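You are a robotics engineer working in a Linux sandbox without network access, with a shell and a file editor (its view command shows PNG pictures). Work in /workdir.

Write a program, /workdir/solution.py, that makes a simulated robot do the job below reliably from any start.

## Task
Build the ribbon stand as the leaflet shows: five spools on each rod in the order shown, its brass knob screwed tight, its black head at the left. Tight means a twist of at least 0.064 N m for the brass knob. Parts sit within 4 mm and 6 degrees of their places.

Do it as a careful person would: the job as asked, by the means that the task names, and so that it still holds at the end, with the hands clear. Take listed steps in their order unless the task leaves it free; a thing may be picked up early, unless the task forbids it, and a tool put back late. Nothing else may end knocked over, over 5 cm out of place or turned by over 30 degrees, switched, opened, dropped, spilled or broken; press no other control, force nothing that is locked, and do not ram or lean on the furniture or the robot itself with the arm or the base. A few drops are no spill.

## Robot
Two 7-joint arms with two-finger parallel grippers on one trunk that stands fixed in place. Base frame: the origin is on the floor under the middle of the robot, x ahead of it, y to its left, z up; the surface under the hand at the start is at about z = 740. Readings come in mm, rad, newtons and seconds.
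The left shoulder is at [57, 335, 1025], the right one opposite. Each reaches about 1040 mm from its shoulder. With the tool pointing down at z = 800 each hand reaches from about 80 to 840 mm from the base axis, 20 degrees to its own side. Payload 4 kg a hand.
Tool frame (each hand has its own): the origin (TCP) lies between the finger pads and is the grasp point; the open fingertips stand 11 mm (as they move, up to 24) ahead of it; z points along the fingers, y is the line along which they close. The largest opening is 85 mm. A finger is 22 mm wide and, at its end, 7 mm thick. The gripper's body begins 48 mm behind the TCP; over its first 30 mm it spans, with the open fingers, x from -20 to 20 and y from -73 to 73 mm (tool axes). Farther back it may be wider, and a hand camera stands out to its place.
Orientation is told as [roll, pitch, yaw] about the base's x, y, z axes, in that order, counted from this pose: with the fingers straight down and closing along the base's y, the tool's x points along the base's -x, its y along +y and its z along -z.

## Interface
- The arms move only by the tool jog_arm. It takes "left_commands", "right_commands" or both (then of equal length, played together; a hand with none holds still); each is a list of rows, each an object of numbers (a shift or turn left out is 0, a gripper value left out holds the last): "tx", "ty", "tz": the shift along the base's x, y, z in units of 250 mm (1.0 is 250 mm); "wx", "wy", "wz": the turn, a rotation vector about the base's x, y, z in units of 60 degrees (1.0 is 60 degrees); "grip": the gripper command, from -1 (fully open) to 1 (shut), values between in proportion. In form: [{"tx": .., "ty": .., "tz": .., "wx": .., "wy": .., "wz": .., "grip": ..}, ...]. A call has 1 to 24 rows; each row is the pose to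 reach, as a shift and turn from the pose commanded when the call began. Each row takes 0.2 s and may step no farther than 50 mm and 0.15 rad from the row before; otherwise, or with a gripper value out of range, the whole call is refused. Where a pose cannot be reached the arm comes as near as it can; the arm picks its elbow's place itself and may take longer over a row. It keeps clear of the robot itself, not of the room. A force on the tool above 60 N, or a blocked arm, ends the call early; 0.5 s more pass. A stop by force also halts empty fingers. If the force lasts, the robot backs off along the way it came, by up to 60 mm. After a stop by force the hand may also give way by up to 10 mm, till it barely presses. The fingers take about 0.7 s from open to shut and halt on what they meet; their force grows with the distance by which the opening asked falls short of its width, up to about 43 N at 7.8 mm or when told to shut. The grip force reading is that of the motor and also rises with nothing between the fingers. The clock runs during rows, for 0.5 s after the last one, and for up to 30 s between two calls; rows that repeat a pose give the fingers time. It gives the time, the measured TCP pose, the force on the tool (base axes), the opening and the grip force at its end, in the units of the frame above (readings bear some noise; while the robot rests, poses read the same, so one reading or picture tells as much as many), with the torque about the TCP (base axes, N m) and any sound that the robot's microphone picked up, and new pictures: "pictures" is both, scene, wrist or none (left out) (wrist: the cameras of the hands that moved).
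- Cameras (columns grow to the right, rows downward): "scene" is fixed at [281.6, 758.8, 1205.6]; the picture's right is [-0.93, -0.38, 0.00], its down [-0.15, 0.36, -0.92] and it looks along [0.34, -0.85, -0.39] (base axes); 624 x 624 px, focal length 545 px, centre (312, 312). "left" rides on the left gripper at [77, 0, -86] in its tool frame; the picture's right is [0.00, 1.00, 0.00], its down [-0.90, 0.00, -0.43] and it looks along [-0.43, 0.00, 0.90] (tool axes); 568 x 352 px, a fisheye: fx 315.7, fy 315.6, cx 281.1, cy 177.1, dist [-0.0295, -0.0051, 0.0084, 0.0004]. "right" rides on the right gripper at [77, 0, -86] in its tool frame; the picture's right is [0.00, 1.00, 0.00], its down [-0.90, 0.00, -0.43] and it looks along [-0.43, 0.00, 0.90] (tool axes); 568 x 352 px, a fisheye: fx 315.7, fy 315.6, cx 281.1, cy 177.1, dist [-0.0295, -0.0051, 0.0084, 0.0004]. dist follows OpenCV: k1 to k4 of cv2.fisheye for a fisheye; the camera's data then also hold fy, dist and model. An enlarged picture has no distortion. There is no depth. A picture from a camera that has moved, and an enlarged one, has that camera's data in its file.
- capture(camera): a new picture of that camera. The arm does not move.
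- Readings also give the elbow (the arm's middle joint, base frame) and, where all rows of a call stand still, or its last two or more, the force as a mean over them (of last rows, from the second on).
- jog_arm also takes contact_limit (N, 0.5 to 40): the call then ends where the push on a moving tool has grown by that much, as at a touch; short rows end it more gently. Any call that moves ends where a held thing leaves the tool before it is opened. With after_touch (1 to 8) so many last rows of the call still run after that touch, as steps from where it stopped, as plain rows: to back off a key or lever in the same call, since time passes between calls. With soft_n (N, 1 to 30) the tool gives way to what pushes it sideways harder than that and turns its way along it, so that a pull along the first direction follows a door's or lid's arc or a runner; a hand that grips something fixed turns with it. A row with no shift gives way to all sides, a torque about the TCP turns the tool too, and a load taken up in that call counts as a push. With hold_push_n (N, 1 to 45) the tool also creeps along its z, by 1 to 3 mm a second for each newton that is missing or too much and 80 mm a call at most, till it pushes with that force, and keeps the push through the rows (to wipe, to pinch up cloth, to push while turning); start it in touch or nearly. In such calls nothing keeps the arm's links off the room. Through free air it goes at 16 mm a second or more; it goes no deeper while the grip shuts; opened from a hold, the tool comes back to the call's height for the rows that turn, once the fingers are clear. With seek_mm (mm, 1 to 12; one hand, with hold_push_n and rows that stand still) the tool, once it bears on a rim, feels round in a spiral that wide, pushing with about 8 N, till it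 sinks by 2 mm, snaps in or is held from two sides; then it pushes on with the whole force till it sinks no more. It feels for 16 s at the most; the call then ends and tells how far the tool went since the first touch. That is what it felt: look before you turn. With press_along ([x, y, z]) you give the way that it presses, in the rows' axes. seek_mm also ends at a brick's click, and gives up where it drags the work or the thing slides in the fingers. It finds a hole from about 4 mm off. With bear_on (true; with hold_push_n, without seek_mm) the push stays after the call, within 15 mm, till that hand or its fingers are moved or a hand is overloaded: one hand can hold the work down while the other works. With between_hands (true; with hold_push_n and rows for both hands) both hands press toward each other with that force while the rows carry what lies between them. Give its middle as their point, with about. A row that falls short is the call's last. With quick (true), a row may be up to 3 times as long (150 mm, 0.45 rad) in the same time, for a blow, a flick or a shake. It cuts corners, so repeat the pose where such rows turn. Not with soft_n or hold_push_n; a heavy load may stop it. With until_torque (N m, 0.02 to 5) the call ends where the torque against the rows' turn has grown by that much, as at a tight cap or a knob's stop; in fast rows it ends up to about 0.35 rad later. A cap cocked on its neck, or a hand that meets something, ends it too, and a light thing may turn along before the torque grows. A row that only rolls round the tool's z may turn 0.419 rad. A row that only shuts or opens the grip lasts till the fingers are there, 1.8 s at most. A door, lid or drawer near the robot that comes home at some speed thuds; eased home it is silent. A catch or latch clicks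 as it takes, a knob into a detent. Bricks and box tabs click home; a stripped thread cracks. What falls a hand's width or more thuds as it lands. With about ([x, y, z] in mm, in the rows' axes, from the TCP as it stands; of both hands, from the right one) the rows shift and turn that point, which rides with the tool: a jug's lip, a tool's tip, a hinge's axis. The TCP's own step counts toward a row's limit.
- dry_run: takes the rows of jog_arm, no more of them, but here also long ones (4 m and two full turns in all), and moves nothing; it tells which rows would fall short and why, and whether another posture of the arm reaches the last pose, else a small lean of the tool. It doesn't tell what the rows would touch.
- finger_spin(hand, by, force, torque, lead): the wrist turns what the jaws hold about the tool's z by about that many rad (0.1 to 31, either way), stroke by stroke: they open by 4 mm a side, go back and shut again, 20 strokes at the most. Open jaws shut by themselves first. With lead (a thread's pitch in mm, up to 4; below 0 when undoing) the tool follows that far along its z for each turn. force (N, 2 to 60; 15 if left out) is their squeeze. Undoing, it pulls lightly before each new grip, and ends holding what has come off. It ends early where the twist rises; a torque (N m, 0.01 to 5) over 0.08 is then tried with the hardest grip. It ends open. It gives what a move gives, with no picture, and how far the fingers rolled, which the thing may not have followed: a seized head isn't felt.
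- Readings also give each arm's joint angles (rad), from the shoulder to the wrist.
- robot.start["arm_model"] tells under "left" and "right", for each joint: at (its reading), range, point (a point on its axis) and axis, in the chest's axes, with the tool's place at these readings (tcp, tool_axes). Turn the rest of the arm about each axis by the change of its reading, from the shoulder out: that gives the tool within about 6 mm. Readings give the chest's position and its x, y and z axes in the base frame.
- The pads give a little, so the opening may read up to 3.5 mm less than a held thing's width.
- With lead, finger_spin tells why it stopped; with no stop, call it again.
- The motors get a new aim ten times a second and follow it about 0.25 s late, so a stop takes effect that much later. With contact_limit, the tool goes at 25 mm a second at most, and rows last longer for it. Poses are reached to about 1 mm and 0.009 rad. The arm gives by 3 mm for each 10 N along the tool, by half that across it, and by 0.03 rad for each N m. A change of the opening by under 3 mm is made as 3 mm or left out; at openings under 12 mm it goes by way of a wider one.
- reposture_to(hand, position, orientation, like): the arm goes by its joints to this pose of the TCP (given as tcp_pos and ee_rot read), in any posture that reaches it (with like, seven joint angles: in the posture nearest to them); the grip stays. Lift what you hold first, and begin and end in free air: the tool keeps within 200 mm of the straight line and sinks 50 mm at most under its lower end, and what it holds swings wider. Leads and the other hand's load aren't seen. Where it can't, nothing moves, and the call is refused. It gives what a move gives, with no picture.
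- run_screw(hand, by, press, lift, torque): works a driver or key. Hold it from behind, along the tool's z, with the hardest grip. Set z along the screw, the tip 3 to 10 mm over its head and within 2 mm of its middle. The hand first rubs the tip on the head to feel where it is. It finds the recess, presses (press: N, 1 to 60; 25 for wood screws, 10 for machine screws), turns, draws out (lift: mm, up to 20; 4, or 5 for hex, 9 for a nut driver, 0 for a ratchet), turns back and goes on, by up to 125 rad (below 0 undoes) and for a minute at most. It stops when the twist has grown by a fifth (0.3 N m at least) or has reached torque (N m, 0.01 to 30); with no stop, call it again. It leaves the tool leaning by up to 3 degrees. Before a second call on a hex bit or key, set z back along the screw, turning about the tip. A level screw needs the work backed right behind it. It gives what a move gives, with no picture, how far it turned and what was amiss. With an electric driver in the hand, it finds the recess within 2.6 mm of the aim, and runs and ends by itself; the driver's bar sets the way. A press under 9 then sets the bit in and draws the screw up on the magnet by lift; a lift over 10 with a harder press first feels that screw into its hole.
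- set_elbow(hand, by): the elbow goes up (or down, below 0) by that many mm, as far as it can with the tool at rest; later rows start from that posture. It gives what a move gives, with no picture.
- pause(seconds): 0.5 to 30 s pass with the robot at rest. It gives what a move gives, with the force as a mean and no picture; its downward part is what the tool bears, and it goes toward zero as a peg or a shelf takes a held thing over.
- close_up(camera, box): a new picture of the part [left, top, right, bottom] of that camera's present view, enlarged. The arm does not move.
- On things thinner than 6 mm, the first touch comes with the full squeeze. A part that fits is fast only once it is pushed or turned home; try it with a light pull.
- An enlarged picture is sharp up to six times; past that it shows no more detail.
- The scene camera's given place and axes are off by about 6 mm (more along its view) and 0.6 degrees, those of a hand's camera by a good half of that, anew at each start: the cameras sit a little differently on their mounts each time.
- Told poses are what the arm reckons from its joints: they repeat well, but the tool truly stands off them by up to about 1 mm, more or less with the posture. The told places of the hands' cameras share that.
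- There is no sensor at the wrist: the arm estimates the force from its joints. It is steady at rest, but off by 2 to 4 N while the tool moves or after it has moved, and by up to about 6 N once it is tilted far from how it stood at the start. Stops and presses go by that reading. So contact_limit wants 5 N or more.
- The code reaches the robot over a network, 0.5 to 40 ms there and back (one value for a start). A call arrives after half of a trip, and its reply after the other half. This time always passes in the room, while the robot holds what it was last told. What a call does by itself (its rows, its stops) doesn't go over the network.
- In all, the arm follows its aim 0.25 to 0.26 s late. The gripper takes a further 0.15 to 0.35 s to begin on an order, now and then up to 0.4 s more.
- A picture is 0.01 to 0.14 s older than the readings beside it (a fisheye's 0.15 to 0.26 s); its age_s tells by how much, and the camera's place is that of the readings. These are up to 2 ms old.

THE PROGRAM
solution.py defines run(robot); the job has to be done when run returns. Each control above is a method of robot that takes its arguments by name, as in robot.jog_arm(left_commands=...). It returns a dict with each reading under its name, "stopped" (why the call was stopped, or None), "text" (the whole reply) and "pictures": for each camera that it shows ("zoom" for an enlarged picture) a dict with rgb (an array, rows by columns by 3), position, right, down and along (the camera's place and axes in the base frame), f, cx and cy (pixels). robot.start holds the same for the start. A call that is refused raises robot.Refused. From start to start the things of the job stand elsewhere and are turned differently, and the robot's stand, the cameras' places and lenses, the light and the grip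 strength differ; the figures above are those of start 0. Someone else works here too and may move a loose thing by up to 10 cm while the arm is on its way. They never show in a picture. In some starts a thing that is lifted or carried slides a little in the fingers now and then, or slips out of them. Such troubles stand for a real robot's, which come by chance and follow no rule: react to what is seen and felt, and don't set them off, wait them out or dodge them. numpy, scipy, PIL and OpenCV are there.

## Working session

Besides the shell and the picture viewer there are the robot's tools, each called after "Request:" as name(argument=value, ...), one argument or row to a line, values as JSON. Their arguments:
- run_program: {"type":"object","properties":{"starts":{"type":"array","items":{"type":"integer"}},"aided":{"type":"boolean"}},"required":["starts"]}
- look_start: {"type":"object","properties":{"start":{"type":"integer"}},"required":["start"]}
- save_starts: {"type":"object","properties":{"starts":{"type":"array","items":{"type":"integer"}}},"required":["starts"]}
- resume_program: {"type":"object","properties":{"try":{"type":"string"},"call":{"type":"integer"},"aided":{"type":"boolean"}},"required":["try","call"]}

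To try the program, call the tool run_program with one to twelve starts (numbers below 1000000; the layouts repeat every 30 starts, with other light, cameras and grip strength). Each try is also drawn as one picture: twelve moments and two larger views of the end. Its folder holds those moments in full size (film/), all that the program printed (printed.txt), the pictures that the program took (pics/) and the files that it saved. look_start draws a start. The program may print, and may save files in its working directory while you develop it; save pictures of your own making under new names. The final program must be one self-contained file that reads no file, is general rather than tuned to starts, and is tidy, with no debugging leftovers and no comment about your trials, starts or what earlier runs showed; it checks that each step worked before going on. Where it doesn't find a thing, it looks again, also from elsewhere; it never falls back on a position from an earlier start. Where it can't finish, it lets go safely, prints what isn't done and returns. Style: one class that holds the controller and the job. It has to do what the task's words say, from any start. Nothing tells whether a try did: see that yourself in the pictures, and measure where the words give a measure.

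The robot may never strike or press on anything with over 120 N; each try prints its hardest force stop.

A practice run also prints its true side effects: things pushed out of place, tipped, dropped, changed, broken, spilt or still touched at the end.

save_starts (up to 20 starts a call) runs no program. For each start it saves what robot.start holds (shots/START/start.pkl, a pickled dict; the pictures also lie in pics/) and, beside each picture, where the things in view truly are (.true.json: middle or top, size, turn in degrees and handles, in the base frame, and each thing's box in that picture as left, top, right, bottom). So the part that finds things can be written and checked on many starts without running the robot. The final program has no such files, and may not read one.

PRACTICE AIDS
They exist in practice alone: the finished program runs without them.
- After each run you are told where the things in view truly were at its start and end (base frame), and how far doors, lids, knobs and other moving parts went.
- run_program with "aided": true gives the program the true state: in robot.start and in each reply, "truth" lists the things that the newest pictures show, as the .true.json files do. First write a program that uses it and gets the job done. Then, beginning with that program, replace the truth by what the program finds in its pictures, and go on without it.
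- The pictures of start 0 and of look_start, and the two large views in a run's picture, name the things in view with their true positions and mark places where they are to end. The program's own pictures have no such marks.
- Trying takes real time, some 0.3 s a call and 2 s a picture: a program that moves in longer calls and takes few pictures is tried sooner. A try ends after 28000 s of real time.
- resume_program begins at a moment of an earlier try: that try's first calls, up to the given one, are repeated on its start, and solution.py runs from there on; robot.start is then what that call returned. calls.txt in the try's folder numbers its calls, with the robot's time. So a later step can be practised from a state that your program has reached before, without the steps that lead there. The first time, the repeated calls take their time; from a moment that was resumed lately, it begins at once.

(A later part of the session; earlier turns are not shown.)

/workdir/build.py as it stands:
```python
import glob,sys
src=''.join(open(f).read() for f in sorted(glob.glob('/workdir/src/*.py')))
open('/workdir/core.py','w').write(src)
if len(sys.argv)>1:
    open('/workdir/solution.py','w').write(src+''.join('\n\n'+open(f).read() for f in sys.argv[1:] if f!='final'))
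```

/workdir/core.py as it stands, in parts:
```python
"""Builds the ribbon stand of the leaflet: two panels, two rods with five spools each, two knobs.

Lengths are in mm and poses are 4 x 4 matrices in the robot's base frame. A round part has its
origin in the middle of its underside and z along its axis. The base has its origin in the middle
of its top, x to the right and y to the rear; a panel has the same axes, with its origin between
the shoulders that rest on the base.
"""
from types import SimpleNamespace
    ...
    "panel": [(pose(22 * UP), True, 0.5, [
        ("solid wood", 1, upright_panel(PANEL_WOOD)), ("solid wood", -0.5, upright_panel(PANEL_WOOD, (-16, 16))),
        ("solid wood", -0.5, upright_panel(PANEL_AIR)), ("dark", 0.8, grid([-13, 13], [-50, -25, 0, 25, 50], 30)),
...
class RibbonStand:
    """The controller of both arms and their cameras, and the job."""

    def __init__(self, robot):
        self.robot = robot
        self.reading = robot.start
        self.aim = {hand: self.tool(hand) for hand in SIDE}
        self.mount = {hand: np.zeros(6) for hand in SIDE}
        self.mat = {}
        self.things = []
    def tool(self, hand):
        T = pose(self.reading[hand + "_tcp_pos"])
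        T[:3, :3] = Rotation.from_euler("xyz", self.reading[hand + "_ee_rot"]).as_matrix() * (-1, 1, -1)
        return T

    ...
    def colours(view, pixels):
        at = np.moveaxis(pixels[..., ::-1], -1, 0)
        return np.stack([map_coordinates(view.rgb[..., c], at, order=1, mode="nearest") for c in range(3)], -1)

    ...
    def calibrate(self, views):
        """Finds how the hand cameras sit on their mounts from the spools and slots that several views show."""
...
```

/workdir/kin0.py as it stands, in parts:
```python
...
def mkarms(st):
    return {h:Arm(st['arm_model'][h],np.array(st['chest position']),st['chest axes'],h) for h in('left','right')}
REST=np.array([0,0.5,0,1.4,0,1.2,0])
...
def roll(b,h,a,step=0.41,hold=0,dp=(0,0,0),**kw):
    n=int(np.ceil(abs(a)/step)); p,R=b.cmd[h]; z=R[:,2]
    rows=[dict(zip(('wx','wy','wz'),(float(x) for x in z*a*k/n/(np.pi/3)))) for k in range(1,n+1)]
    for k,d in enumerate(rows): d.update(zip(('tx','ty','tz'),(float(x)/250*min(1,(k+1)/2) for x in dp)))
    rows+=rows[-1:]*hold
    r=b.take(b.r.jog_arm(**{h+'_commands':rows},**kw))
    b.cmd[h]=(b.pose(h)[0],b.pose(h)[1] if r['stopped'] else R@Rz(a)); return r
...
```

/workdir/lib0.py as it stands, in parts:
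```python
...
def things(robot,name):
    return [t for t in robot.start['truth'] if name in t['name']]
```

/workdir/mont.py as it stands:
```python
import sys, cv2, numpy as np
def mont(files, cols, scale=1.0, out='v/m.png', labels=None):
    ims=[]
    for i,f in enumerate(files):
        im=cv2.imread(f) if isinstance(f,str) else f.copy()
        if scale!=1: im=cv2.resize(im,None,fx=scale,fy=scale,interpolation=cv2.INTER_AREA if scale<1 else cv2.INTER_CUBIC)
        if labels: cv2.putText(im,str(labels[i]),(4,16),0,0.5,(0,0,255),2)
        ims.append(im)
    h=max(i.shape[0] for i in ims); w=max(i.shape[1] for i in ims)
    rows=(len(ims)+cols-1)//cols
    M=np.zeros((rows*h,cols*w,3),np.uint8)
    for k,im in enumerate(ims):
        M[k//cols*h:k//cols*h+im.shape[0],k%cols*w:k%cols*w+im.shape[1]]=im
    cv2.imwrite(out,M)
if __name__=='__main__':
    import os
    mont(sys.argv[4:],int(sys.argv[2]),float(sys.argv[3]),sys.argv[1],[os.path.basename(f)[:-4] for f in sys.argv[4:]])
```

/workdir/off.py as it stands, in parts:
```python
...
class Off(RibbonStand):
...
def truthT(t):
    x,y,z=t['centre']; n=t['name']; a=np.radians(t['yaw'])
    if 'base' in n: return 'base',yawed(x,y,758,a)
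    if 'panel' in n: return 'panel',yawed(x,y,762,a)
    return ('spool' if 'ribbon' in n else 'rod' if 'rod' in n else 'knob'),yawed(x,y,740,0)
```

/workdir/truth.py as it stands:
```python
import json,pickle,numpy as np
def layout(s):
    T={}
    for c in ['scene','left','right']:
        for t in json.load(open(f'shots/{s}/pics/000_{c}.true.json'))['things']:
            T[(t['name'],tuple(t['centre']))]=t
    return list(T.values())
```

```bash
cd /workdir
cat > src/00_head.py <<'E'
"""Builds the ribbon stand of the leaflet: two panels, two rods with five spools each, two knobs.

Lengths are in mm and poses are 4 x 4 matrices in the robot's base frame. A round part has its
origin in the middle of its underside and z along its axis. The base has its origin in the middle
of its top, x to the right and y to the rear; a panel has the same axes, with its origin between
the shoulders that rest on the base.
"""
from functools import lru_cache
from types import SimpleNamespace

import cv2
import numpy as np
from scipy.ndimage import map_coordinates
from scipy.optimize import least_squares
from scipy.spatial.transform import Rotation

TABLE = 740.0
BENCH = ((330, 960), (-680, 620))
UP = np.array([0.0, 0.0, 1.0])
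SIDE = {"left": 1, "right": -1}
UPPER_ARM, FOREARM, HAND = 421.0, 314.0, 310.0

# The leaflet: for each rod its name, the height and depth of its notches, and its spools from the head on.
ROWS = [("front", (-40, 51), ("red", "orange", "yellow", "green", "teal")),
        ("rear", (40, 106), ("black", "blue", "purple", "pink", "white"))]

# Colours of the ribbons, as multiples of the mat's red, green and blue.
RIBBONS = {
    "red": (1.22, 0.42, 0.45), "orange": (1.34, 0.86, 0.54), "yellow": (1.32, 1.18, 0.56),
    "green": (0.54, 0.94, 0.53), "teal": (0.39, 0.88, 0.95), "black": (0.41, 0.39, 0.41),
    "blue": (0.46, 0.57, 1.12), "purple": (0.82, 0.46, 1.02), "pink": (1.32, 0.97, 1.15),
    "white": (1.33, 1.28, 1.35),
}


# ---- Poses

def pose(p=(0, 0, 0), turn=(0, 0, 0)):
    T = np.eye(4)
    T[:3, :3], T[:3, 3] = Rotation.from_rotvec(turn).as_matrix(), p
    return T


def yawed(x, y, z, yaw):
    return pose((x, y, z), (0, 0, yaw))


def aimed(p, tilt, bearing=0.0):
    """The tool at p, pointing down and tilted by so many degrees toward the bearing, where its camera is."""
    return yawed(*p, bearing) @ pose(turn=(0, -np.radians(tilt), 0)) @ pose(turn=(np.pi, 0, 0))


def raised(T, height):
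    return pose(height * UP) @ T


def drawn_back(T, distance):
    return T @ pose(-distance * UP)


def apply(T, points):
    return np.asarray(points, float) @ np.swapaxes(T[..., :3, :3], -1, -2) + (
        T[:3, 3] if T.ndim == 2 else T[..., None, :3, 3])


def inverse(T):
    return np.linalg.inv(T)


def turn_between(A, B):
    return Rotation.from_matrix(B[:3, :3] @ A[:3, :3].T).as_rotvec()


def length(v):
    return np.linalg.norm(v, axis=-1)


def apart(A, B):
    return length(A[..., :3, 3] - B[..., :3, 3])


def unit(v):
    return v / np.maximum(length(v), 1e-9)[..., None]


def heading(v):
    return np.arctan2(v[..., 1], v[..., 0])


def wrap(angle):
    return (angle + np.pi) % (2 * np.pi) - np.pi


def straight(A, B, pitch=40.0):
    """Poses on the straight way from A to B, without A."""
    turn = turn_between(A, B)
    count = int(max(apart(A, B) / pitch, length(turn) / 0.13)) + 1
    return [pose(A[:3, 3] + s * (B - A)[:3, 3], s * turn) @ pose(-A[:3, 3]) @ A
            for s in np.arange(1, count + 1) / count]


SPINS = np.array([yawed(0, 0, 0, np.radians(a)) for a in range(0, 360, 10)])


# ---- Shapes
# A solid is (pose, half sizes, round). An edge sample is (point, tangent, the normals of its two faces),
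# a flank sample is (point on a cylinder's axis, axis, a radius).

def circle(radius, count=24):
    a = np.arange(count) * 2 * np.pi / count
    return radius * np.c_[np.cos(a), np.sin(a), 0 * a]


def rings(radii, z):
    return np.concatenate([circle(r, 16) + z * UP for r in radii])


def grid(xs, ys, zs=0.0):
    return np.stack(np.meshgrid(xs, ys, zs, indexing="ij"), -1).reshape(-1, 3).astype(float)


def box(xs, ys, zs):
    span = np.array([xs, ys, zs], float)
    return pose(span.mean(1)), np.ptp(span, axis=1) / 2, False


def drum(radius, low, high):
    return box((-radius, radius), (-radius, radius), (low, high))[:2] + (True,)


def placed(T, solids):
    return [(T @ P, half, is_round) for P, half, is_round in solids]


def gap(solids, points, beyond=30.0):
    """Distance from each point to the nearest solid, below zero inside it, and no more than beyond."""
    flat = points.reshape(-1, 3)
    least = np.full(len(flat), beyond)
    x, y, z = np.ascontiguousarray(flat.T)
    for T, half, is_round in solids:
        mid, span = T[:3, 3], np.abs(T[:3, :3]) @ half + beyond
        near = np.flatnonzero(z < mid[2] + span[2])
        near = near[(np.abs(x[near] - mid[0]) < span[0]) & (np.abs(y[near] - mid[1]) < span[1])]
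        if len(near):
            q = np.abs((flat[near] - mid) @ T[:3, :3])
            q = np.c_[length(q[:, :2]), q[:, 2]] - half[1:] if is_round else q - half
            least[near] = np.minimum(least[near], length(np.maximum(q, 0)) + np.minimum(q.max(1), 0))
    return least.reshape(points.shape[:-1])


def skin(solids, pitch=11.0):
    """Points all over the surface of these solids."""
    points = []
    for T, half, is_round in solids:
        lattice = grid(*[np.linspace(-1, 1, int(2 * h / pitch) + 2) for h in half])
        lattice = lattice[np.abs(lattice).max(1) == 1]
        if is_round:
            lattice[:, :2] = unit(lattice[:, :2]) * np.abs(lattice[:, :2]).max(1, keepdims=True)
        points.append(apply(T, lattice * half))
    return np.concatenate(points)


def rim(radius, z, face=1, wall=True, count=32):
    out = circle(1, count)
    normal = 0 * out + face * UP
    return np.stack([radius * out + z * UP, np.cross(UP, out), normal, out if wall else normal], 1)


def line(a, b, first, second=None, pitch=4.0, inset=1.5):
    a, b = np.array(a, float), np.array(b, float)
    along = np.linspace(inset, length(b - a) - inset, max(2, int(length(b - a) / pitch)))
    return np.array([[a + s * unit(b - a), unit(b - a), first, first if second is None else second] for s in along])


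def rectangle(x, y, half_x, half_y, z=0.0, face=1, wall=False, inset=1.5):
    corners = np.array([(1, -1, 0), (1, 1, 0), (-1, 1, 0), (-1, -1, 0)]) * (half_x, half_y, 0) + (x, y, z)
    return np.concatenate([line(a, b, face * UP, np.cross(unit(b - a), UP) if wall else None, inset=inset)
                           for a, b in zip(corners, np.roll(corners, -1, 0))])


def shape(solids, edges=(), flanks=()):
    return SimpleNamespace(
        solids=solids, edges=np.concatenate([np.zeros((0, 4, 3)), *edges]),
        flanks=np.reshape([[z * UP, UP, (radius, 0, 0)] for radius, low, high, pitch in flanks
                           for z in np.arange(low, high, pitch)], (-1, 3, 3)))


def shape_of(thing):
    """A thing's shape, with all that is mounted on it."""
    own = SHAPES["white spool" if thing.name == "white" else thing.kind]
    whole = SimpleNamespace(**vars(own))
    for part in thing.parts:
        inner = shape_of(part)
        whole.solids = whole.solids + placed(part.T, inner.solids)
        for name in ("edges", "flanks"):
            samples = getattr(inner, name) @ part.T[:3, :3].T
            samples[:, 0] += part.T[:3, 3]
            setattr(whole, name, np.concatenate([getattr(whole, name), samples]))
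    return whole


def panel_shape():
    right = np.array([1.0, 0, 0])
    corners = np.array([(0, y, z) for y, z in (
        (-64, 0), (-64, 69), (-50.5, 69), (-47.5, 65), (-47.5, 44), (-32.5, 44), (-32.5, 65), (-29.5, 69),
        (-13.5, 69), (18, 123), (29.5, 123), (32.5, 119), (32.5, 99), (47.5, 99), (47.5, 119), (50.5, 123),
        (64, 123), (64, 0))])
    normals = np.cross(right, unit(np.diff(corners, axis=0)))
    faces = [line(a + 4.5 * s * right, b + 4.5 * s * right, s * right, n)
             for a, b, n in zip(corners, corners[1:], normals) for s in (-1, 1)]
    across = [line(c - 4.5 * right, c + 4.5 * right, m, n, pitch=1.5)
              for c, m, n in zip(corners[1:], normals, normals[1:])]
    blocks = [box((-4.5, 4.5), ys, zs) for ys, zs in (
        ((-64, 64), (0, 44)), ((-64, -48.5), (0, 69)), ((-31.5, 64), (0, 69)), ((18, 64), (0, 99)),
        ((18, 31.5), (0, 123)), ((48.5, 64), (0, 123)), ((-48, 48), (-16, 0)))]
    slope = pose((0, 14.3, 89), (-0.528, 0, 0)), np.array([4.5, 14, 31]), False
    return shape(blocks + [slope], faces + across)


def finger_edges(s):
    seen = unit(np.array([1, -0.3 * s, -1]))
    return [line((x, s * y, -25), (x, s * y, 5), seen, pitch=2) for x, y in ((-11, 42.6), (11, 44), (11, 49.1))] + [
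        line((-6, s * 42.6, 10.5), (6, s * 42.6, 10.5), seen, pitch=1),
        line((10.3, s * 43.1, 7.9), (10.3, s * 48.6, 7.9), seen, pitch=0.5, inset=0.5)]


def hand_solids(opening):
    """Body, camera, wrist and then the fingers with their linkage, in the tool's frame."""
    tip, w = 24 - 13 * (opening / 85) ** 2.6, opening / 2
    solids = [box((-22, 22), (-42, 42), (-130, -55)), box((-56, -20), (-25, 25), (-112, -68)),
              box((20, 105), (-20, 20), (-125, -88)), box((20, 95), (-48, 48), (-175, -135)),
              drum(47, -360, -130)]
    for s in (-1, 1):
        solids += [box((-11, 11), (s * w, s * (w + 7)), (tip - 38, tip)),
                   box((-9, 9), (s * (w + 5), s * (w + 13)), (tip - 40, tip - 14)),
                   box((-14, 14), (s * (w + 2), s * (w + 24)), (tip - 62, tip - 40)),
                   box((-20, 20), (s * 10, s * (56 + opening / 5)), (-100, tip - 60))]
    return solids


@lru_cache(maxsize=None)
def hand_skin(opening):
    solids = hand_solids(opening)
    points = skin(solids)
    return points[gap(solids, points) > -1]


SLOTS = [(x, y, half) for x in (-67, 67) for y, half in ((25, 23.5), (-38, 10.5))]
SPOOL_RIMS = [rim(27, 22), rim(27, 0, -1), rim(6, 22, wall=False, count=16)]
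SHAPES = {
    "spool": shape([drum(27, 0, 22)], SPOOL_RIMS + [rim(21.5, 22, wall=False), rim(10.7, 22, wall=False, count=20)]),
    "white spool": shape([drum(27, 0, 22)], SPOOL_RIMS),
    "knob": shape([drum(12, 0, 3), drum(6.5, 3, 16), drum(13.8, 16, 27), drum(12.5, 27, 28)],
                  [rim(12.5, 28), rim(13.7, 16, -1), rim(12, 3), rim(12, 0, -1)], [(6.5, 5, 15, 3), (13.8, 17, 27, 2)]),
    "rod": shape([drum(19, 0, 12), drum(7, 12, 25), drum(12, 25, 28), drum(5, 28, 142), drum(3, 142, 152)],
                 [rim(18.6, 11.7), rim(18.8, 0.2, -1), rim(12, 28), rim(2.1, 152, count=12)],
                 [(19, 2, 11, 2), (5, 30, 140, 4), (2.9, 143, 150, 1.5)]),
    "base": shape([box((-95, 95), (-75, 75), (-18, 0))],
                  [rectangle(x, y, 5, half) for x, y, half in SLOTS]
                  + [rectangle(0, -62.3, 30, 8), rectangle(0, 0, 95, 75, wall=True, inset=10),
                     rectangle(0, 0, 95, 75, -18, -1, wall=True, inset=10)]),
    "panel": panel_shape(),
    "groove": shape([box((-19, 19), (-60, 60), (-22, 8))]),
    "fingers": shape([], finger_edges(-1) + finger_edges(1)),
}


# ---- Looks

def ramp(value, low, high):
    return np.clip((value - low) / (high - low), 0, 1)


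def trait(name, colours):
    red, blue = colours[..., 0], colours[..., 2]
    warmth = (red - blue) / (red + blue + 0.1)
    if name == "light":
        return np.minimum(colours.min(-1), 1.4)
    if name == "dark":
        return ramp(colours.max(-1), 0.8, 0.6) * ramp(np.abs(warmth), 0.2, 0.1)
    if name == "brass":
        return np.maximum(ramp(warmth, 0.04, 0.12), ramp(colours.min(-1), 1.15, 1.25))
    return ramp(warmth, -0.05, -0.2) if name == "blue" else ramp(warmth, 0.05, 0.13)


def on_panel(points, xs=(0,)):
    return np.array([(x, y, z + 22) for x in xs for y, z in points], float)


PANEL_WOOD = [(56, 116), (24, 116), (58, 92), (38, 92), (10, 92), (-22, 62), (-56, 62), (0, 62), (30, 62), (58, 62)]
PANEL_AIR = [(-12, 92), (-35, 92), (-58, 92), (0, 116), (-25, 116), (-56, 116), (74, 116), (74, 62), (-74, 62)]

# How each part can lie: its pose over the table, whether its yaw shows, the least score of a find, and the
# marks that it is found by, as (trait, weight, points over the table).
LIES = {
    "base": [(pose(18 * UP), True, 0.9, [
        ("wood", 1, np.r_[grid([-84, -45, 0, 45, 84], [-40, 0, 35, 66], 18), grid([-84, -50, 50, 84], [-66], 18)]),
        ("wood", -0.7, np.r_[grid([-106, 106], [-60, -20, 20, 60], 18), grid([-80, -30, 30, 80], [-86, 86], 18)]),
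        ("dark", 0.3, grid([-67, 67], [-38, 10, 25, 40], 18)),
        ("blue", 0.6, grid([-26, -13, 0, 13, 26], [-62], 18))])],
    "panel": [(pose(22 * UP), True, 0.7, [
        ("solid wood", 1, on_panel(PANEL_WOOD)), ("solid wood", -0.5, on_panel(PANEL_WOOD, (-16, 16))),
        ("solid wood", -0.5, on_panel(PANEL_AIR)), ("dark", 0.8, grid([-13, 13], [-50, -25, 0, 25, 50], 30)),
        ("dark", -0.4, grid([-13, 13], [-72, 72], 30))])],
    "spool": [(pose(), False, 0.4, [("light", 1, rings([8.3], 22)), ("light", -1, rings([0, 2.5], 22)),
                                    ("light", 0.5, rings([24], 22)), ("light", -0.5, rings([31], 22))])],
    "rod": [(pose(), False, 0.35, [("dark", 1, rings([11, 16], 10)), ("dark", -1, rings([24, 29], 10))])],
    "knob": [(pose(), False, 0.45, [("brass", 1, rings([4, 10], 28)), ("brass", -1, rings([22, 27], 28))])],
}


# ---- Grasps

def grasp(tool, width, opening, run_in, cost=0.0):
    """The tool's pose on a part, the width that it grips, its opening before and the length of its approach."""
    return SimpleNamespace(tool=tool, width=width, opening=opening, run_in=run_in, cost=cost)


GRASPS = {
    "spool": [grasp(aimed((-4, 0, 25), 42), 53, 72, 55)],
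    "knob": [grasp(aimed((0, 0, 32), 0), 27.5, 45, 40)],
    "panel": [grasp(aimed((0, 15, 91), tilt, np.pi / 2), 9, 30, 60, abs(tilt - 10) / 100)
              for tilt in range(-30, 51, 10)],
    "rod": [grasp(aimed((-4, 0, 124), tilt), 10, 36, 50) for tilt in (30, 55)],
    "loaded rod": [grasp(aimed((-4, 0, 90), tilt), 53, 72, 55, abs(tilt - 70) / 100) for tilt in (60, 70, 80, 88)],
}


class RibbonStand:
    """The controller of both arms and their cameras, and the job."""

    class Setback(Exception):
        """A step didn't go as it should."""

    def __init__(self, robot):
        self.robot = robot
        self.reading = robot.start
        self.aim = {hand: self.tool(hand) for hand in SIDE}
        chest = pose(robot.start["chest position"])
        chest[:3, :3] = np.transpose(robot.start["chest axes"])
        self.shoulder = {hand: apply(chest, (60, 335 * side, 0)) for hand, side in SIDE.items()}
        self.mount = {hand: np.zeros(6) for hand in SIDE}
        self.mat = {}
        self.things = []
        self.hand = "left"
        self.held = None

    def tool(self, hand):
        T = pose(self.reading[hand + "_tcp_pos"])
        T[:3, :3] = Rotation.from_euler("xyz", self.reading[hand + "_ee_rot"]).as_matrix() * (-1, 1, -1)
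        return T

    def opening(self, hand):
        return self.reading[hand + "_width"]

    def solids(self, *left_out):
        """All that is known to stand on the table."""
        return [solid for thing in self.things if thing.T is not None and not any(thing is t for t in left_out)
                for solid in placed(thing.T, shape_of(thing).solids)]
E
cat > src/20_plan.py <<'E'

    # ---- Reach and room

    def posture(self, hand, tools):
        """For tool poses: the wrist's place from the shoulder, the tool's lean, and its twist from straight out."""
        along, across = tools[..., :3, 2], tools[..., :3, 0]
        wrist = tools[..., :3, 3] - HAND * along - self.shoulder[hand]
        lean = unit(np.cross(-UP, along)) * np.arccos(np.clip(-along[..., 2], -1, 1))[..., None]
        level = Rotation.from_rotvec(-lean.reshape(-1, 3)).apply(across.reshape(-1, 3)).reshape(across.shape)
        return wrist, lean, wrap(heading(level) - heading(wrist))

    def strain(self, hand, tools):
        """How hard these poses are for the arm with its elbow up: 0 is easy, over 1 is out of reach."""
        wrist, _, twist = self.posture(hand, tools)
        reach, out = length(wrist), unit(wrist)
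        cosine = np.clip((FOREARM ** 2 + reach ** 2 - UPPER_ARM ** 2) / (2 * FOREARM * reach), -1, 1)[..., None]
        forearm = cosine * out + np.sqrt(1 - cosine ** 2) * unit(out * out[..., 2:] - UP)
        bend = np.arccos(np.clip((forearm * tools[..., :3, 2]).sum(-1), -1, 1))
        return np.max([(reach - 560) / 165, (480 - reach) / 170, (bend - 1.3) / 0.6, (0.8 - bend) / 0.9,
                       np.abs(twist) / 2.8, (250 - wrist[..., 0]) / 130], axis=0)

    @staticmethod
    def room(tools, points, solids):
        """The least gap that these points, riding with the tool through these poses, leave to solids and table."""
        points = apply(np.asarray(tools), points).reshape(-1, 3)
        return min(gap(solids, points[points[:, 2] < TABLE + 210]).min(initial=30), 6 * (points[:, 2].min() - TABLE))

    def easiest(self, hand, grip, poses, rise, solids):
        """Of these poses of a part the one that is best held with this grasp, as (cost, pose).

        The hand has to get there, open, along its fingers, and with the part from so far above.
        """
        tools = poses @ grip.tool
        backs = np.stack([drawn_back(tools, d) for d in np.linspace(0, grip.run_in, 4)], 1)
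        lifts = np.stack([raised(tools, h) for h in np.linspace(0, rise, int(rise / 25) + 2)], 1)
        strains = self.strain(hand, np.concatenate([backs, lifts], 1)).max(1)
        best = np.inf, None
        for k in np.argsort(strains):
            if strains[k] > 1 or strains[k] ** 2 >= best[0]:
                break
            room = min(self.room(backs[k], hand_skin(grip.opening), solids),
                       self.room(lifts[k], hand_skin(grip.width), solids))
            cost = strains[k] ** 2 + max(0, 1 - room / 20)
            if room > 4 and cost < best[0]:
                best = cost, poses[k]
        return best

    def plan(self, thing, grips, starts, goals, rise, hands=SIDE):
        """The best hand and grasp to bring a thing from one of its equal poses to one of the goals, or None."""
        solids, best = self.solids(thing), None
        for hand in hands:
            for grip in grips:
                first, start = self.easiest(hand, grip, starts, 40, solids)
                if start is not None:
                    second, goal = self.easiest(hand, grip, goals, rise, solids)
                    cost = first + second + grip.cost + 0.2 * (hand != self.hand)
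                    if goal is not None and (best is None or cost < best.cost):
                        best = SimpleNamespace(cost=cost, hand=hand, grip=grip, start=start, goal=goal)
        return best
E
cat > t9.py <<'E'
from off import *
def Thing(kind,T,name=None): return SimpleNamespace(kind=kind,T=T,name=name or kind,parts=[])
def world(n):
    o=Off(); o.hand='left'; o.shoulder={h:np.array([60,335*s,1025.]) for h,s in SIDE.items()}
    for t in layout(n):
        k,T=truthT(t)
        if k=='knob' and 'knob' not in t['name']: continue
        o.things.append(Thing(k,T,t['name'].split()[0] if k=='spool' else None))
        if k=='panel': o.things.append(Thing('groove',T))
    return o
def f(p): return '--------' if p is None else '%s%3d %.1f'%(p.hand[0],round(np.degrees(np.arccos(-p.grip.tool[2,2]))*np.sign(p.grip.tool[2,0]+1e-9)),p.cost)
if __name__=='__main__':
  for n in range(20):
    o=world(n); t0=time.time(); K=lambda k:[t for t in o.things if t.kind==k]
    base=K('base')[0]; out=[]
    P=K('panel')
    for x in(-67,67):
        pl=[(o.plan(p,GRASPS['panel'],p.T[None],(base.T@pose((x,0,0)))[None],30),p) for p in K('panel')]
        pl.sort(key=lambda e:e[0].cost if e[0] else 99); out.append(f(pl[0][0])); p=pl[0][1]
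        o.things=[t for t in o.things if t is not p]; p.T=pose((x,0,0)); base.parts.append(p)
    rods=K('rod'); 
    res=[]
    for order in (rods,rods[::-1]):
      keep=list(o.things); r=[]; bp=list(base.parts)
      for rod,(nm,(y,z),cols) in zip(order,ROWS):
        rod.parts=[]; s=''
        for k,c in enumerate(cols):
            sp=[t for t in o.things if t.name==c]
            if not sp: s+='?'; rod.parts.append(Thing('spool',pose((0,0,28+22*k)),c)); continue
            sp=sp[0]; pl=o.plan(sp,GRASPS['spool'],sp.T@SPINS,rod.T@pose((0,0,31+22*k))@SPINS,135-22*k)
            s+=pl.hand[0] if pl else '-'
            o.things=[t for t in o.things if t is not sp]; rod.parts.append(Thing('spool',pose((0,0,28+22*k)),c))
        kn=K('knob')[0]; pl=o.plan(kn,GRASPS['knob'],kn.T@SPINS,rod.T@pose((0,0,149))@SPINS,15); s+=' '+(pl.hand[0] if pl else '-')
        rod.parts.append(Thing('knob',pose((0,0,143))))
        seat=pose((-85.5,y,z),(0,np.pi/2,0))
        pl=o.plan(rod,GRASPS['loaded rod'],rod.T@SPINS,base.T@seat@SPINS,55); s+=' '+f(pl)
        o.things=[t for t in o.things if t is not rod]; q=Thing('rod',seat); q.parts=rod.parts; base.parts.append(q); r.append(s)
      res.append(' / '.join(r)); o.things=keep; base.parts=bp
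      for rod in rods: rod.parts=[]
    print('%2d'%n,'%4d %4d %4d'%(*base.T[:2,3],np.degrees(heading(base.T[:3,0]))),' '.join(out),'|',' || '.join(res),round(time.time()-t0,1))
E
python3 t9.py
```

```text
 0  716  -28  -80 l 50 0.9 l 50 1.0 | rrlll l r 70 0.8 / lllrr l r 70 0.7 || rrllr l l 88 0.8 / lllrr l r 70 0.7 2.1
 1  597  -13   89 -------- -------- | rrlrr l r 88 1.0 / rllrr l r 70 0.3 || rrlll l l 80 0.8 / rrlrr l r 70 0.7 2.1
 2  705   27  -65 l 50 0.9 l 50 0.9 | rrllr l r 70 0.6 / rrlrr l r 70 0.6 || rrlrr l l 88 0.9 / lllrr l r 70 0.6 2.0
 3  563  -20   59 r 40 2.5 -------- | lllrl l l 80 1.5 / rllrr l l 70 0.6 || rrlrr l l 80 0.8 / lllrr l l 70 0.5 2.2
 4  595    8  148 l 20 1.7 l 20 0.5 | rrlrl l r 80 1.1 / llllr l r 70 0.7 || rrlrl l l 80 1.9 / lllrr l r 60 0.9 2.1
 5  630   -1    5 l 20 1.8 r 50 2.3 | rrlrl l r 88 0.8 / lllrr l l 88 0.4 || rrlrl l l 88 0.9 / rrlrr l l 88 0.7 2.0
 6  646    1  169 l 50 1.7 l 20 0.4 | rllll l r 80 1.3 / rlllr - r 70 1.1 || rrlll - l 80 1.6 / rlllr l l 70 1.2 2.5
 7  487   22  -92 l 20 1.0 l 30 0.5 | rrlll l l 70 0.9 / rrlrr l l 70 0.6 || rrlrl l l 70 0.6 / rlllr l l 70 0.4 2.1
 8  537  -83   76 r 30 2.3 l 10 1.7 | rrlrr l r 80 1.1 / rllrr l r 70 0.5 || rrlrr l l 80 0.9 / lllrr l r 70 0.7 2.2
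 9  532   19   -6 r 40 1.1 l 10 0.6 | rllll l l 80 1.7 / lrlrr l l 80 0.7 || rllrl l l 80 0.9 / llllr l l 80 0.6 2.2
10  496 -118   -7 r 30 1.4 r 40 0.9 | rrlrr l l 88 0.7 / rrlrr l l 80 0.6 || rrlrr l l 88 0.9 / rrlrr l l 80 0.3 2.0
11  603    2   -4 l 20 1.4 r 40 1.3 | rrlrl l r 88 1.5 / rllrr l l 88 0.6 || rrlrl l r 88 0.6 / rllrr l l 88 0.5 2.0
12  570    7 -157 l 20 0.8 l 10 0.1 | rrlrl l l 70 1.2 / lllrr l l 70 1.1 || lllll l l 70 1.1 / lllrr l l 70 1.0 1.9
13  611  -96 -168 l 40 1.1 l 20 0.2 | rrlrr l l 70 0.9 / rllrr l l 70 0.8 || -rrrr l l 70 1.4 / rllrr l l 70 0.8 2.2
14  684    9   31 r 50 2.5 -------- | rrlrl l l 88 1.6 / rllrr l l 70 0.5 || lrlrl l l 88 1.6 / rllrr l l 70 0.5 1.9
15  532  -95    1 r 50 1.2 r 50 1.2 | rllrr l l 88 2.1 / rrlrr l l 70 0.6 || rllrr l l 88 1.0 / rllrr l l 70 0.5 2.1
16  672  -91   76 -------- -------- | rrlrl l r 88 1.1 / rllrr l r 70 0.5 || rrlll l r 88 1.2 / rllrr l r 70 0.5 2.1
17  505  -78   15 r 50 1.5 l 10 1.1 | rrlll l r 70 0.9 / rllrl l l 70 0.4 || rrlll l l 80 0.7 / rllrl l l 70 0.3 2.1
18  524 -115   22 r 50 1.4 r 30 1.1 | rrlrr l r 80 0.9 / rrlrr l l 70 0.4 || rrlrr l l 88 0.9 / rrlrr l l 70 0.3 2.1
19  704 -108  177 -------- l 30 0.8 | rrlrr l l 70 1.1 / rllrr l l 70 1.0 || rrllr l r 70 1.1 / rllrr l l 70 1.0 1.5
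```

```bash
cd /workdir; df -h . | tail -1; ls runs/013_start7/pics | head; cat runs/013_start7/calls.txt | tail -32 | cut -c1-220; cat runs/013_start7/printed.txt | cut -c1-330 | tail -40; cat e7.py
```

```text
/dev/vda        252G  1.8G   80G   3% /
021_right.json
021_right.png
033_right.json
033_right.png
042_right.json
042_right.png
049_right.json
049_right.png
053_right.json
053_right.png
9 25.5 s close_up
10 25.5 s close_up
11 27.1 s jog_arm
12 31.2 s jog_arm
13 36.6 s jog_arm
14 36.6 s capture
15 43.6 s jog_arm
16 49.1 s jog_arm
17 56.2 s jog_arm
18 61.5 s jog_arm
19 68.1 s jog_arm
20 73.0 s jog_arm
21 73.0 s capture
22 79.7 s jog_arm
23 84.9 s jog_arm
24 92.1 s jog_arm
25 97.4 s jog_arm
26 97.4 s capture
27 104.6 s jog_arm
28 109.6 s jog_arm
29 116.1 s jog_arm
30 120.9 s jog_arm
31 120.9 s capture
32 127.3 s jog_arm
33 132.6 s jog_arm
34 132.6 s capture
35 139.6 s jog_arm
36 144.9 s jog_arm
37 144.9 s capture
38 152.1 s jog_arm
39 152.1 s capture
40 152.1 s close_up
back left t 31.2 p [500.2, 209.0, 921.2] err [-0.1  0.2  0.1] [-0.001 -0.001  0.004] q [0.648, 0.508, 0.571, 1.682, -0.311, 1.04, -2.379] el [229.0, 210.0, 1391.2] F [1.2, 0.0, -0.1] T [-0.07, 0.22, 0.09] w 27.5 24.9
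fw22 left t 36.6 p [500.9, 208.9, 920.1] err [0.6 0.1 4.8] [ 0.001 -0.004  0.004] q [-0.241, 0.613, -0.805, 1.648, 0.489, 1.089, 2.192] el [290.1, 394.1, 1371.9] F [0.1, 1.3, 9.1] T [-0.22, 0.02, 0.09] w 27.5 25.4
   T [('spool r', [501.0, 208.0, 816.0], 152.0, 0), ('brass k', [501.0, 208.0, 902.0], 0.0, 0)]
bk left t 43.6 p [500.0, 209.2, 920.2] err [-0.3  0.4 -0.1] [-0.001 -0.004 -0.001] q [0.894, 0.621, 0.995, 1.696, -0.569, 1.138, -2.135] el [222.9, 141.2, 1364.0] F [-0.9, -0.5, 0.4] T [0.03, -0.06, 0.03] w 27.5 24.8
fw22 left t 49.1 p [501.5, 209.0, 919.1] err [1.2 0.2 4.7] [-0.    -0.003  0.001] q [-0.218, 0.599, -0.757, 1.651, 0.456, 1.073, 2.227] el [286.1, 386.8, 1374.9] F [0.4, -0.2, 10.2] T [-0.17, 0.11, 0.03] w 27.5 24.5
bk left t 56.2 p [500.2, 209.2, 919.5] err [-0.1  0.4  0.1] [-0.003 -0.003  0.002] q [0.883, 0.618, 0.979, 1.696, -0.562, 1.133, -2.143] el [223.8, 143.0, 1365.2] F [-0.1, -1.2, 2.1] T [0.07, 0.12, -0.02] w 27.5 24.4
fw14 left t 61.5 p [500.3, 208.6, 918.2] err [ 0.  -0.2  4.6] [-0.001 -0.005 -0.003] q [-0.456, 1.038, -1.536, 1.648, 1.047, 1.499, 1.738] el [378.0, 499.0, 1244.1] F [-0.6, -0.5, 8.3] T [-0.05, -0.04, 0.17] w 27.5 25.2
bk left t 68.1 p [499.8, 208.5, 918.6] err [-0.5 -0.3  0. ] [0.    0.    0.002] q [1.047, 0.894, 1.466, 1.7, -0.902, 1.408, -1.843] el [235.0, 48.1, 1284.0] F [-0.7, 0.1, 0.4] T [0.05, -0.06, 0.14] w 27.5 24.7
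fw14 left t 73.0 p [501.1, 208.8, 917.3] err [0.8 0.  4.6] [-0.001 -0.003  0.001] q [-0.45, 0.948, -1.412, 1.646, 0.953, 1.395, 1.808] el [359.9, 487.1, 1276.0] F [0.3, 0.4, 8.2] T [0.01, 0.01, 0.05] w 27.5 24.8
   T [('spool r', [500.0, 209.0, 816.0], 145.0, 0), ('brass k', [500.0, 208.0, 900.0], 168.0, 0)]
bk left t 79.7 p [499.9, 208.6, 917.8] err [-0.4 -0.2  0.1] [-0.001  0.001  0.004] q [1.054, 0.948, 1.536, 1.7, -0.955, 1.468, -1.801] el [241.1, 34.9, 1264.9] F [-0.7, 0.6, 1.4] T [-0.04, 0.05, 0.13] w 27.5 24.9
fw22 left t 84.9 p [500.9, 208.1, 916.3] err [ 0.6 -0.7  4.4] [ 0.003 -0.003  0.001] q [-0.213, 0.604, -0.757, 1.651, 0.464, 1.072, 2.215] el [289.0, 387.0, 1374.0] F [0.1, 1.8, 7.9] T [-0.42, 0.2, 0.03] w 27.5 25.0
bk left t 92.1 p [500.3, 209.1, 917.3] err [0.  0.3 0.4] [-0.001 -0.001  0.002] q [0.836, 0.592, 0.888, 1.695, -0.506, 1.101, -2.196] el [225.9, 157.9, 1371.0] F [0.7, 1.0, -0.2] T [-0.21, 0.34, 0.05] w 27.5 25.1
fw22 left t 97.4 p [501.2, 208.5, 915.8] err [ 0.9 -0.3  4.8] [-0.    -0.007  0.004] q [-0.227, 0.607, -0.775, 1.658, 0.475, 1.068, 2.204] el [289.0, 390.1, 1372.9] F [0.0, 0.4, 10.1] T [-0.16, 0.31, 0.01] w 27.5 24.7
   T [('spool r', [501.0, 208.0, 816.0], 142.0, 0), ('brass k', [501.0, 208.0, 898.0], -78.0, 0)]
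bk left t 104.6 p [500.1, 209.0, 916.2] err [-0.2  0.2  0.2] [ 0.004 -0.001 -0.003] q [0.878, 0.62, 0.962, 1.696, -0.552, 1.124, -2.15] el [225.0, 144.1, 1363.9] F [0.9, -0.6, 0.4] T [0.06, 0.2, 0.01] w 27.5 24.3
fw14 left t 109.6 p [500.4, 207.9, 914.8] err [ 0.1 -0.9  4.6] [ 0.001 -0.005  0.   ] q [-0.449, 0.974, -1.442, 1.651, 0.983, 1.417, 1.784] el [364.8, 489.0, 1266.8] F [0.1, 0.2, 10.5] T [-0.18, 0.22, -0.06] w 27.2 24.8
bk left t 116.1 p [500.0, 209.3, 915.9] err [-0.3  0.5  0.7] [ 0.006 -0.001  0.004] q [1.047, 0.887, 1.449, 1.703, -0.892, 1.388, -1.852] el [235.1, 50.1, 1286.1] F [0.2, 0.5, 1.3] T [-0.18, 0.14, 0.04] w 27.5 24.0
fw14 left t 120.9 p [499.8, 208.3, 914.7] err [-0.5 -0.5  5.3] [ 0.002 -0.004  0.002] q [-0.452, 1.019, -1.501, 1.651, 1.028, 1.47, 1.745] el [375.0, 495.0, 1250.2] F [-0.8, 2.3, 8.5] T [-0.3, 0.11, 0.07] w 27.5 25.4
   T [('spool r', [499.0, 208.0, 816.0], -119.0, 0), ('brass k', [499.0, 208.0, 897.0], 36.0, 0)]
bk left t 127.3 p [500.1, 209.1, 914.8] err [-0.2  0.3  0.4] [ 0.  0. -0.] q [1.037, 0.86, 1.408, 1.705, -0.871, 1.361, -1.869] el [234.0, 56.9, 1294.1] F [0.4, -1.3, 0.6] T [0.14, 0.23, 0.08] w 27.2 24.8
fw22 left t 132.6 p [501.7, 207.9, 912.1] err [ 1.4 -0.9  6.6] [-0.002 -0.005  0.006] q [-0.197, 0.6, -0.724, 1.66, 0.445, 1.049, 2.229] el [287.9, 383.0, 1373.9] F [0.9, -0.3, 11.9] T [-0.12, 0.36, 0.08] w 27.2 25.1
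   T [('spool r', [500.0, 207.0, 816.0], -54.0, 0), ('brass k', [500.0, 207.0, 897.0], 95.0, 0)]
bk left t 139.6 p [500.1, 209.5, 914.3] err [-0.2  0.7 -0.1] [-0.004 -0.002  0.002] q [0.82, 0.586, 0.862, 1.702, -0.497, 1.086, -2.203] el [227.1, 162.0, 1372.9] F [-1.1, -0.2, 0.7] T [0.01, 0.05, -0.16] w 27.5 24.7
fw22 left t 144.9 p [501.8, 208.4, 912.2] err [ 1.5 -0.4  6.7] [-0.004 -0.006  0.004] q [-0.216, 0.607, -0.752, 1.662, 0.464, 1.052, 2.217] el [290.1, 388.0, 1373.0] F [0.9, 1.4, 13.9] T [-0.21, 0.43, 0.16] w 27.5 24.7
   T [('spool r', [501.0, 208.0, 816.0], 6.0, 0), ('brass k', [501.0, 208.0, 897.0], 155.0, 0)]
bk left t 152.1 p [499.6, 209.1, 914.3] err [-0.7  0.3 -0.1] [-0.001 -0.001  0.005] q [0.846, 0.6, 0.906, 1.702, -0.524, 1.1, -2.183] el [226.0, 154.0, 1369.0] F [0.5, -1.9, -0.1] T [0.19, 0.11, 0.04] w 27.5 24.7
real 150.13644456863403
def rows(b,h,seq,**kw):
    "seq of (dz, roll, grip)"
    z=b.cmd[h][1][:,2]; out=[]
    for dz,a,g in seq:
        d=dict(zip(('wx','wy','wz'),(float(x) for x in z*a/(np.pi/3)))); d['tz']=dz/250
        if g is not None: d['grip']=g
        out.append(d)
    r=b.take(b.r.jog_arm(**{h+'_commands':out},**kw))
    b.cmd[h]=(b.cmd[h][0]+[0,0,seq[-1][0]],b.cmd[h][1]@Rz(seq[-1][1])); return r
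def run(robot):
    b=Bot(robot)
    b.arms=mkarms(ST); t0=time.time()
    L,Rr='left','right'
    OP=1-2*38/85
    b.cmd[L]=(b.cmd[L][0],aim(0,0))
    rows(b,L,[(0,0,OP)]+[(0,-2.4*k/11,None) for k in range(1,12)]+[(0,-2.4,1)]); b.show(L,'back')
    A=5.3
    for k in range(10):
        n=[22,22,14,14][k%4]; d=5 if k<8 else 8
        rows(b,L,[(-d,0,None)]+[(-d-A*i/n/6.283,A*i/n,None) for i in range(1,n+1)]); b.show(L,'fw%d'%n)
        if k in(0,3,5,7,8,9): trk(b)
        adv=A/6.283 if k<8 else 0
        n=[21,21,14,14][k%4]
        rows(b,L,[(d+A/6.283-adv,0,None),(d+A/6.283-adv,0,OP)]+[(d+A/6.283-adv,-A*i/n,None) for i in range(1,n+1)]+[(d+A/6.283-adv,-A,1)]); b.show(L,'bk')
    print('real',time.time()-t0)
    b.zat(Rr,[500,209,890],35,'k2')
```

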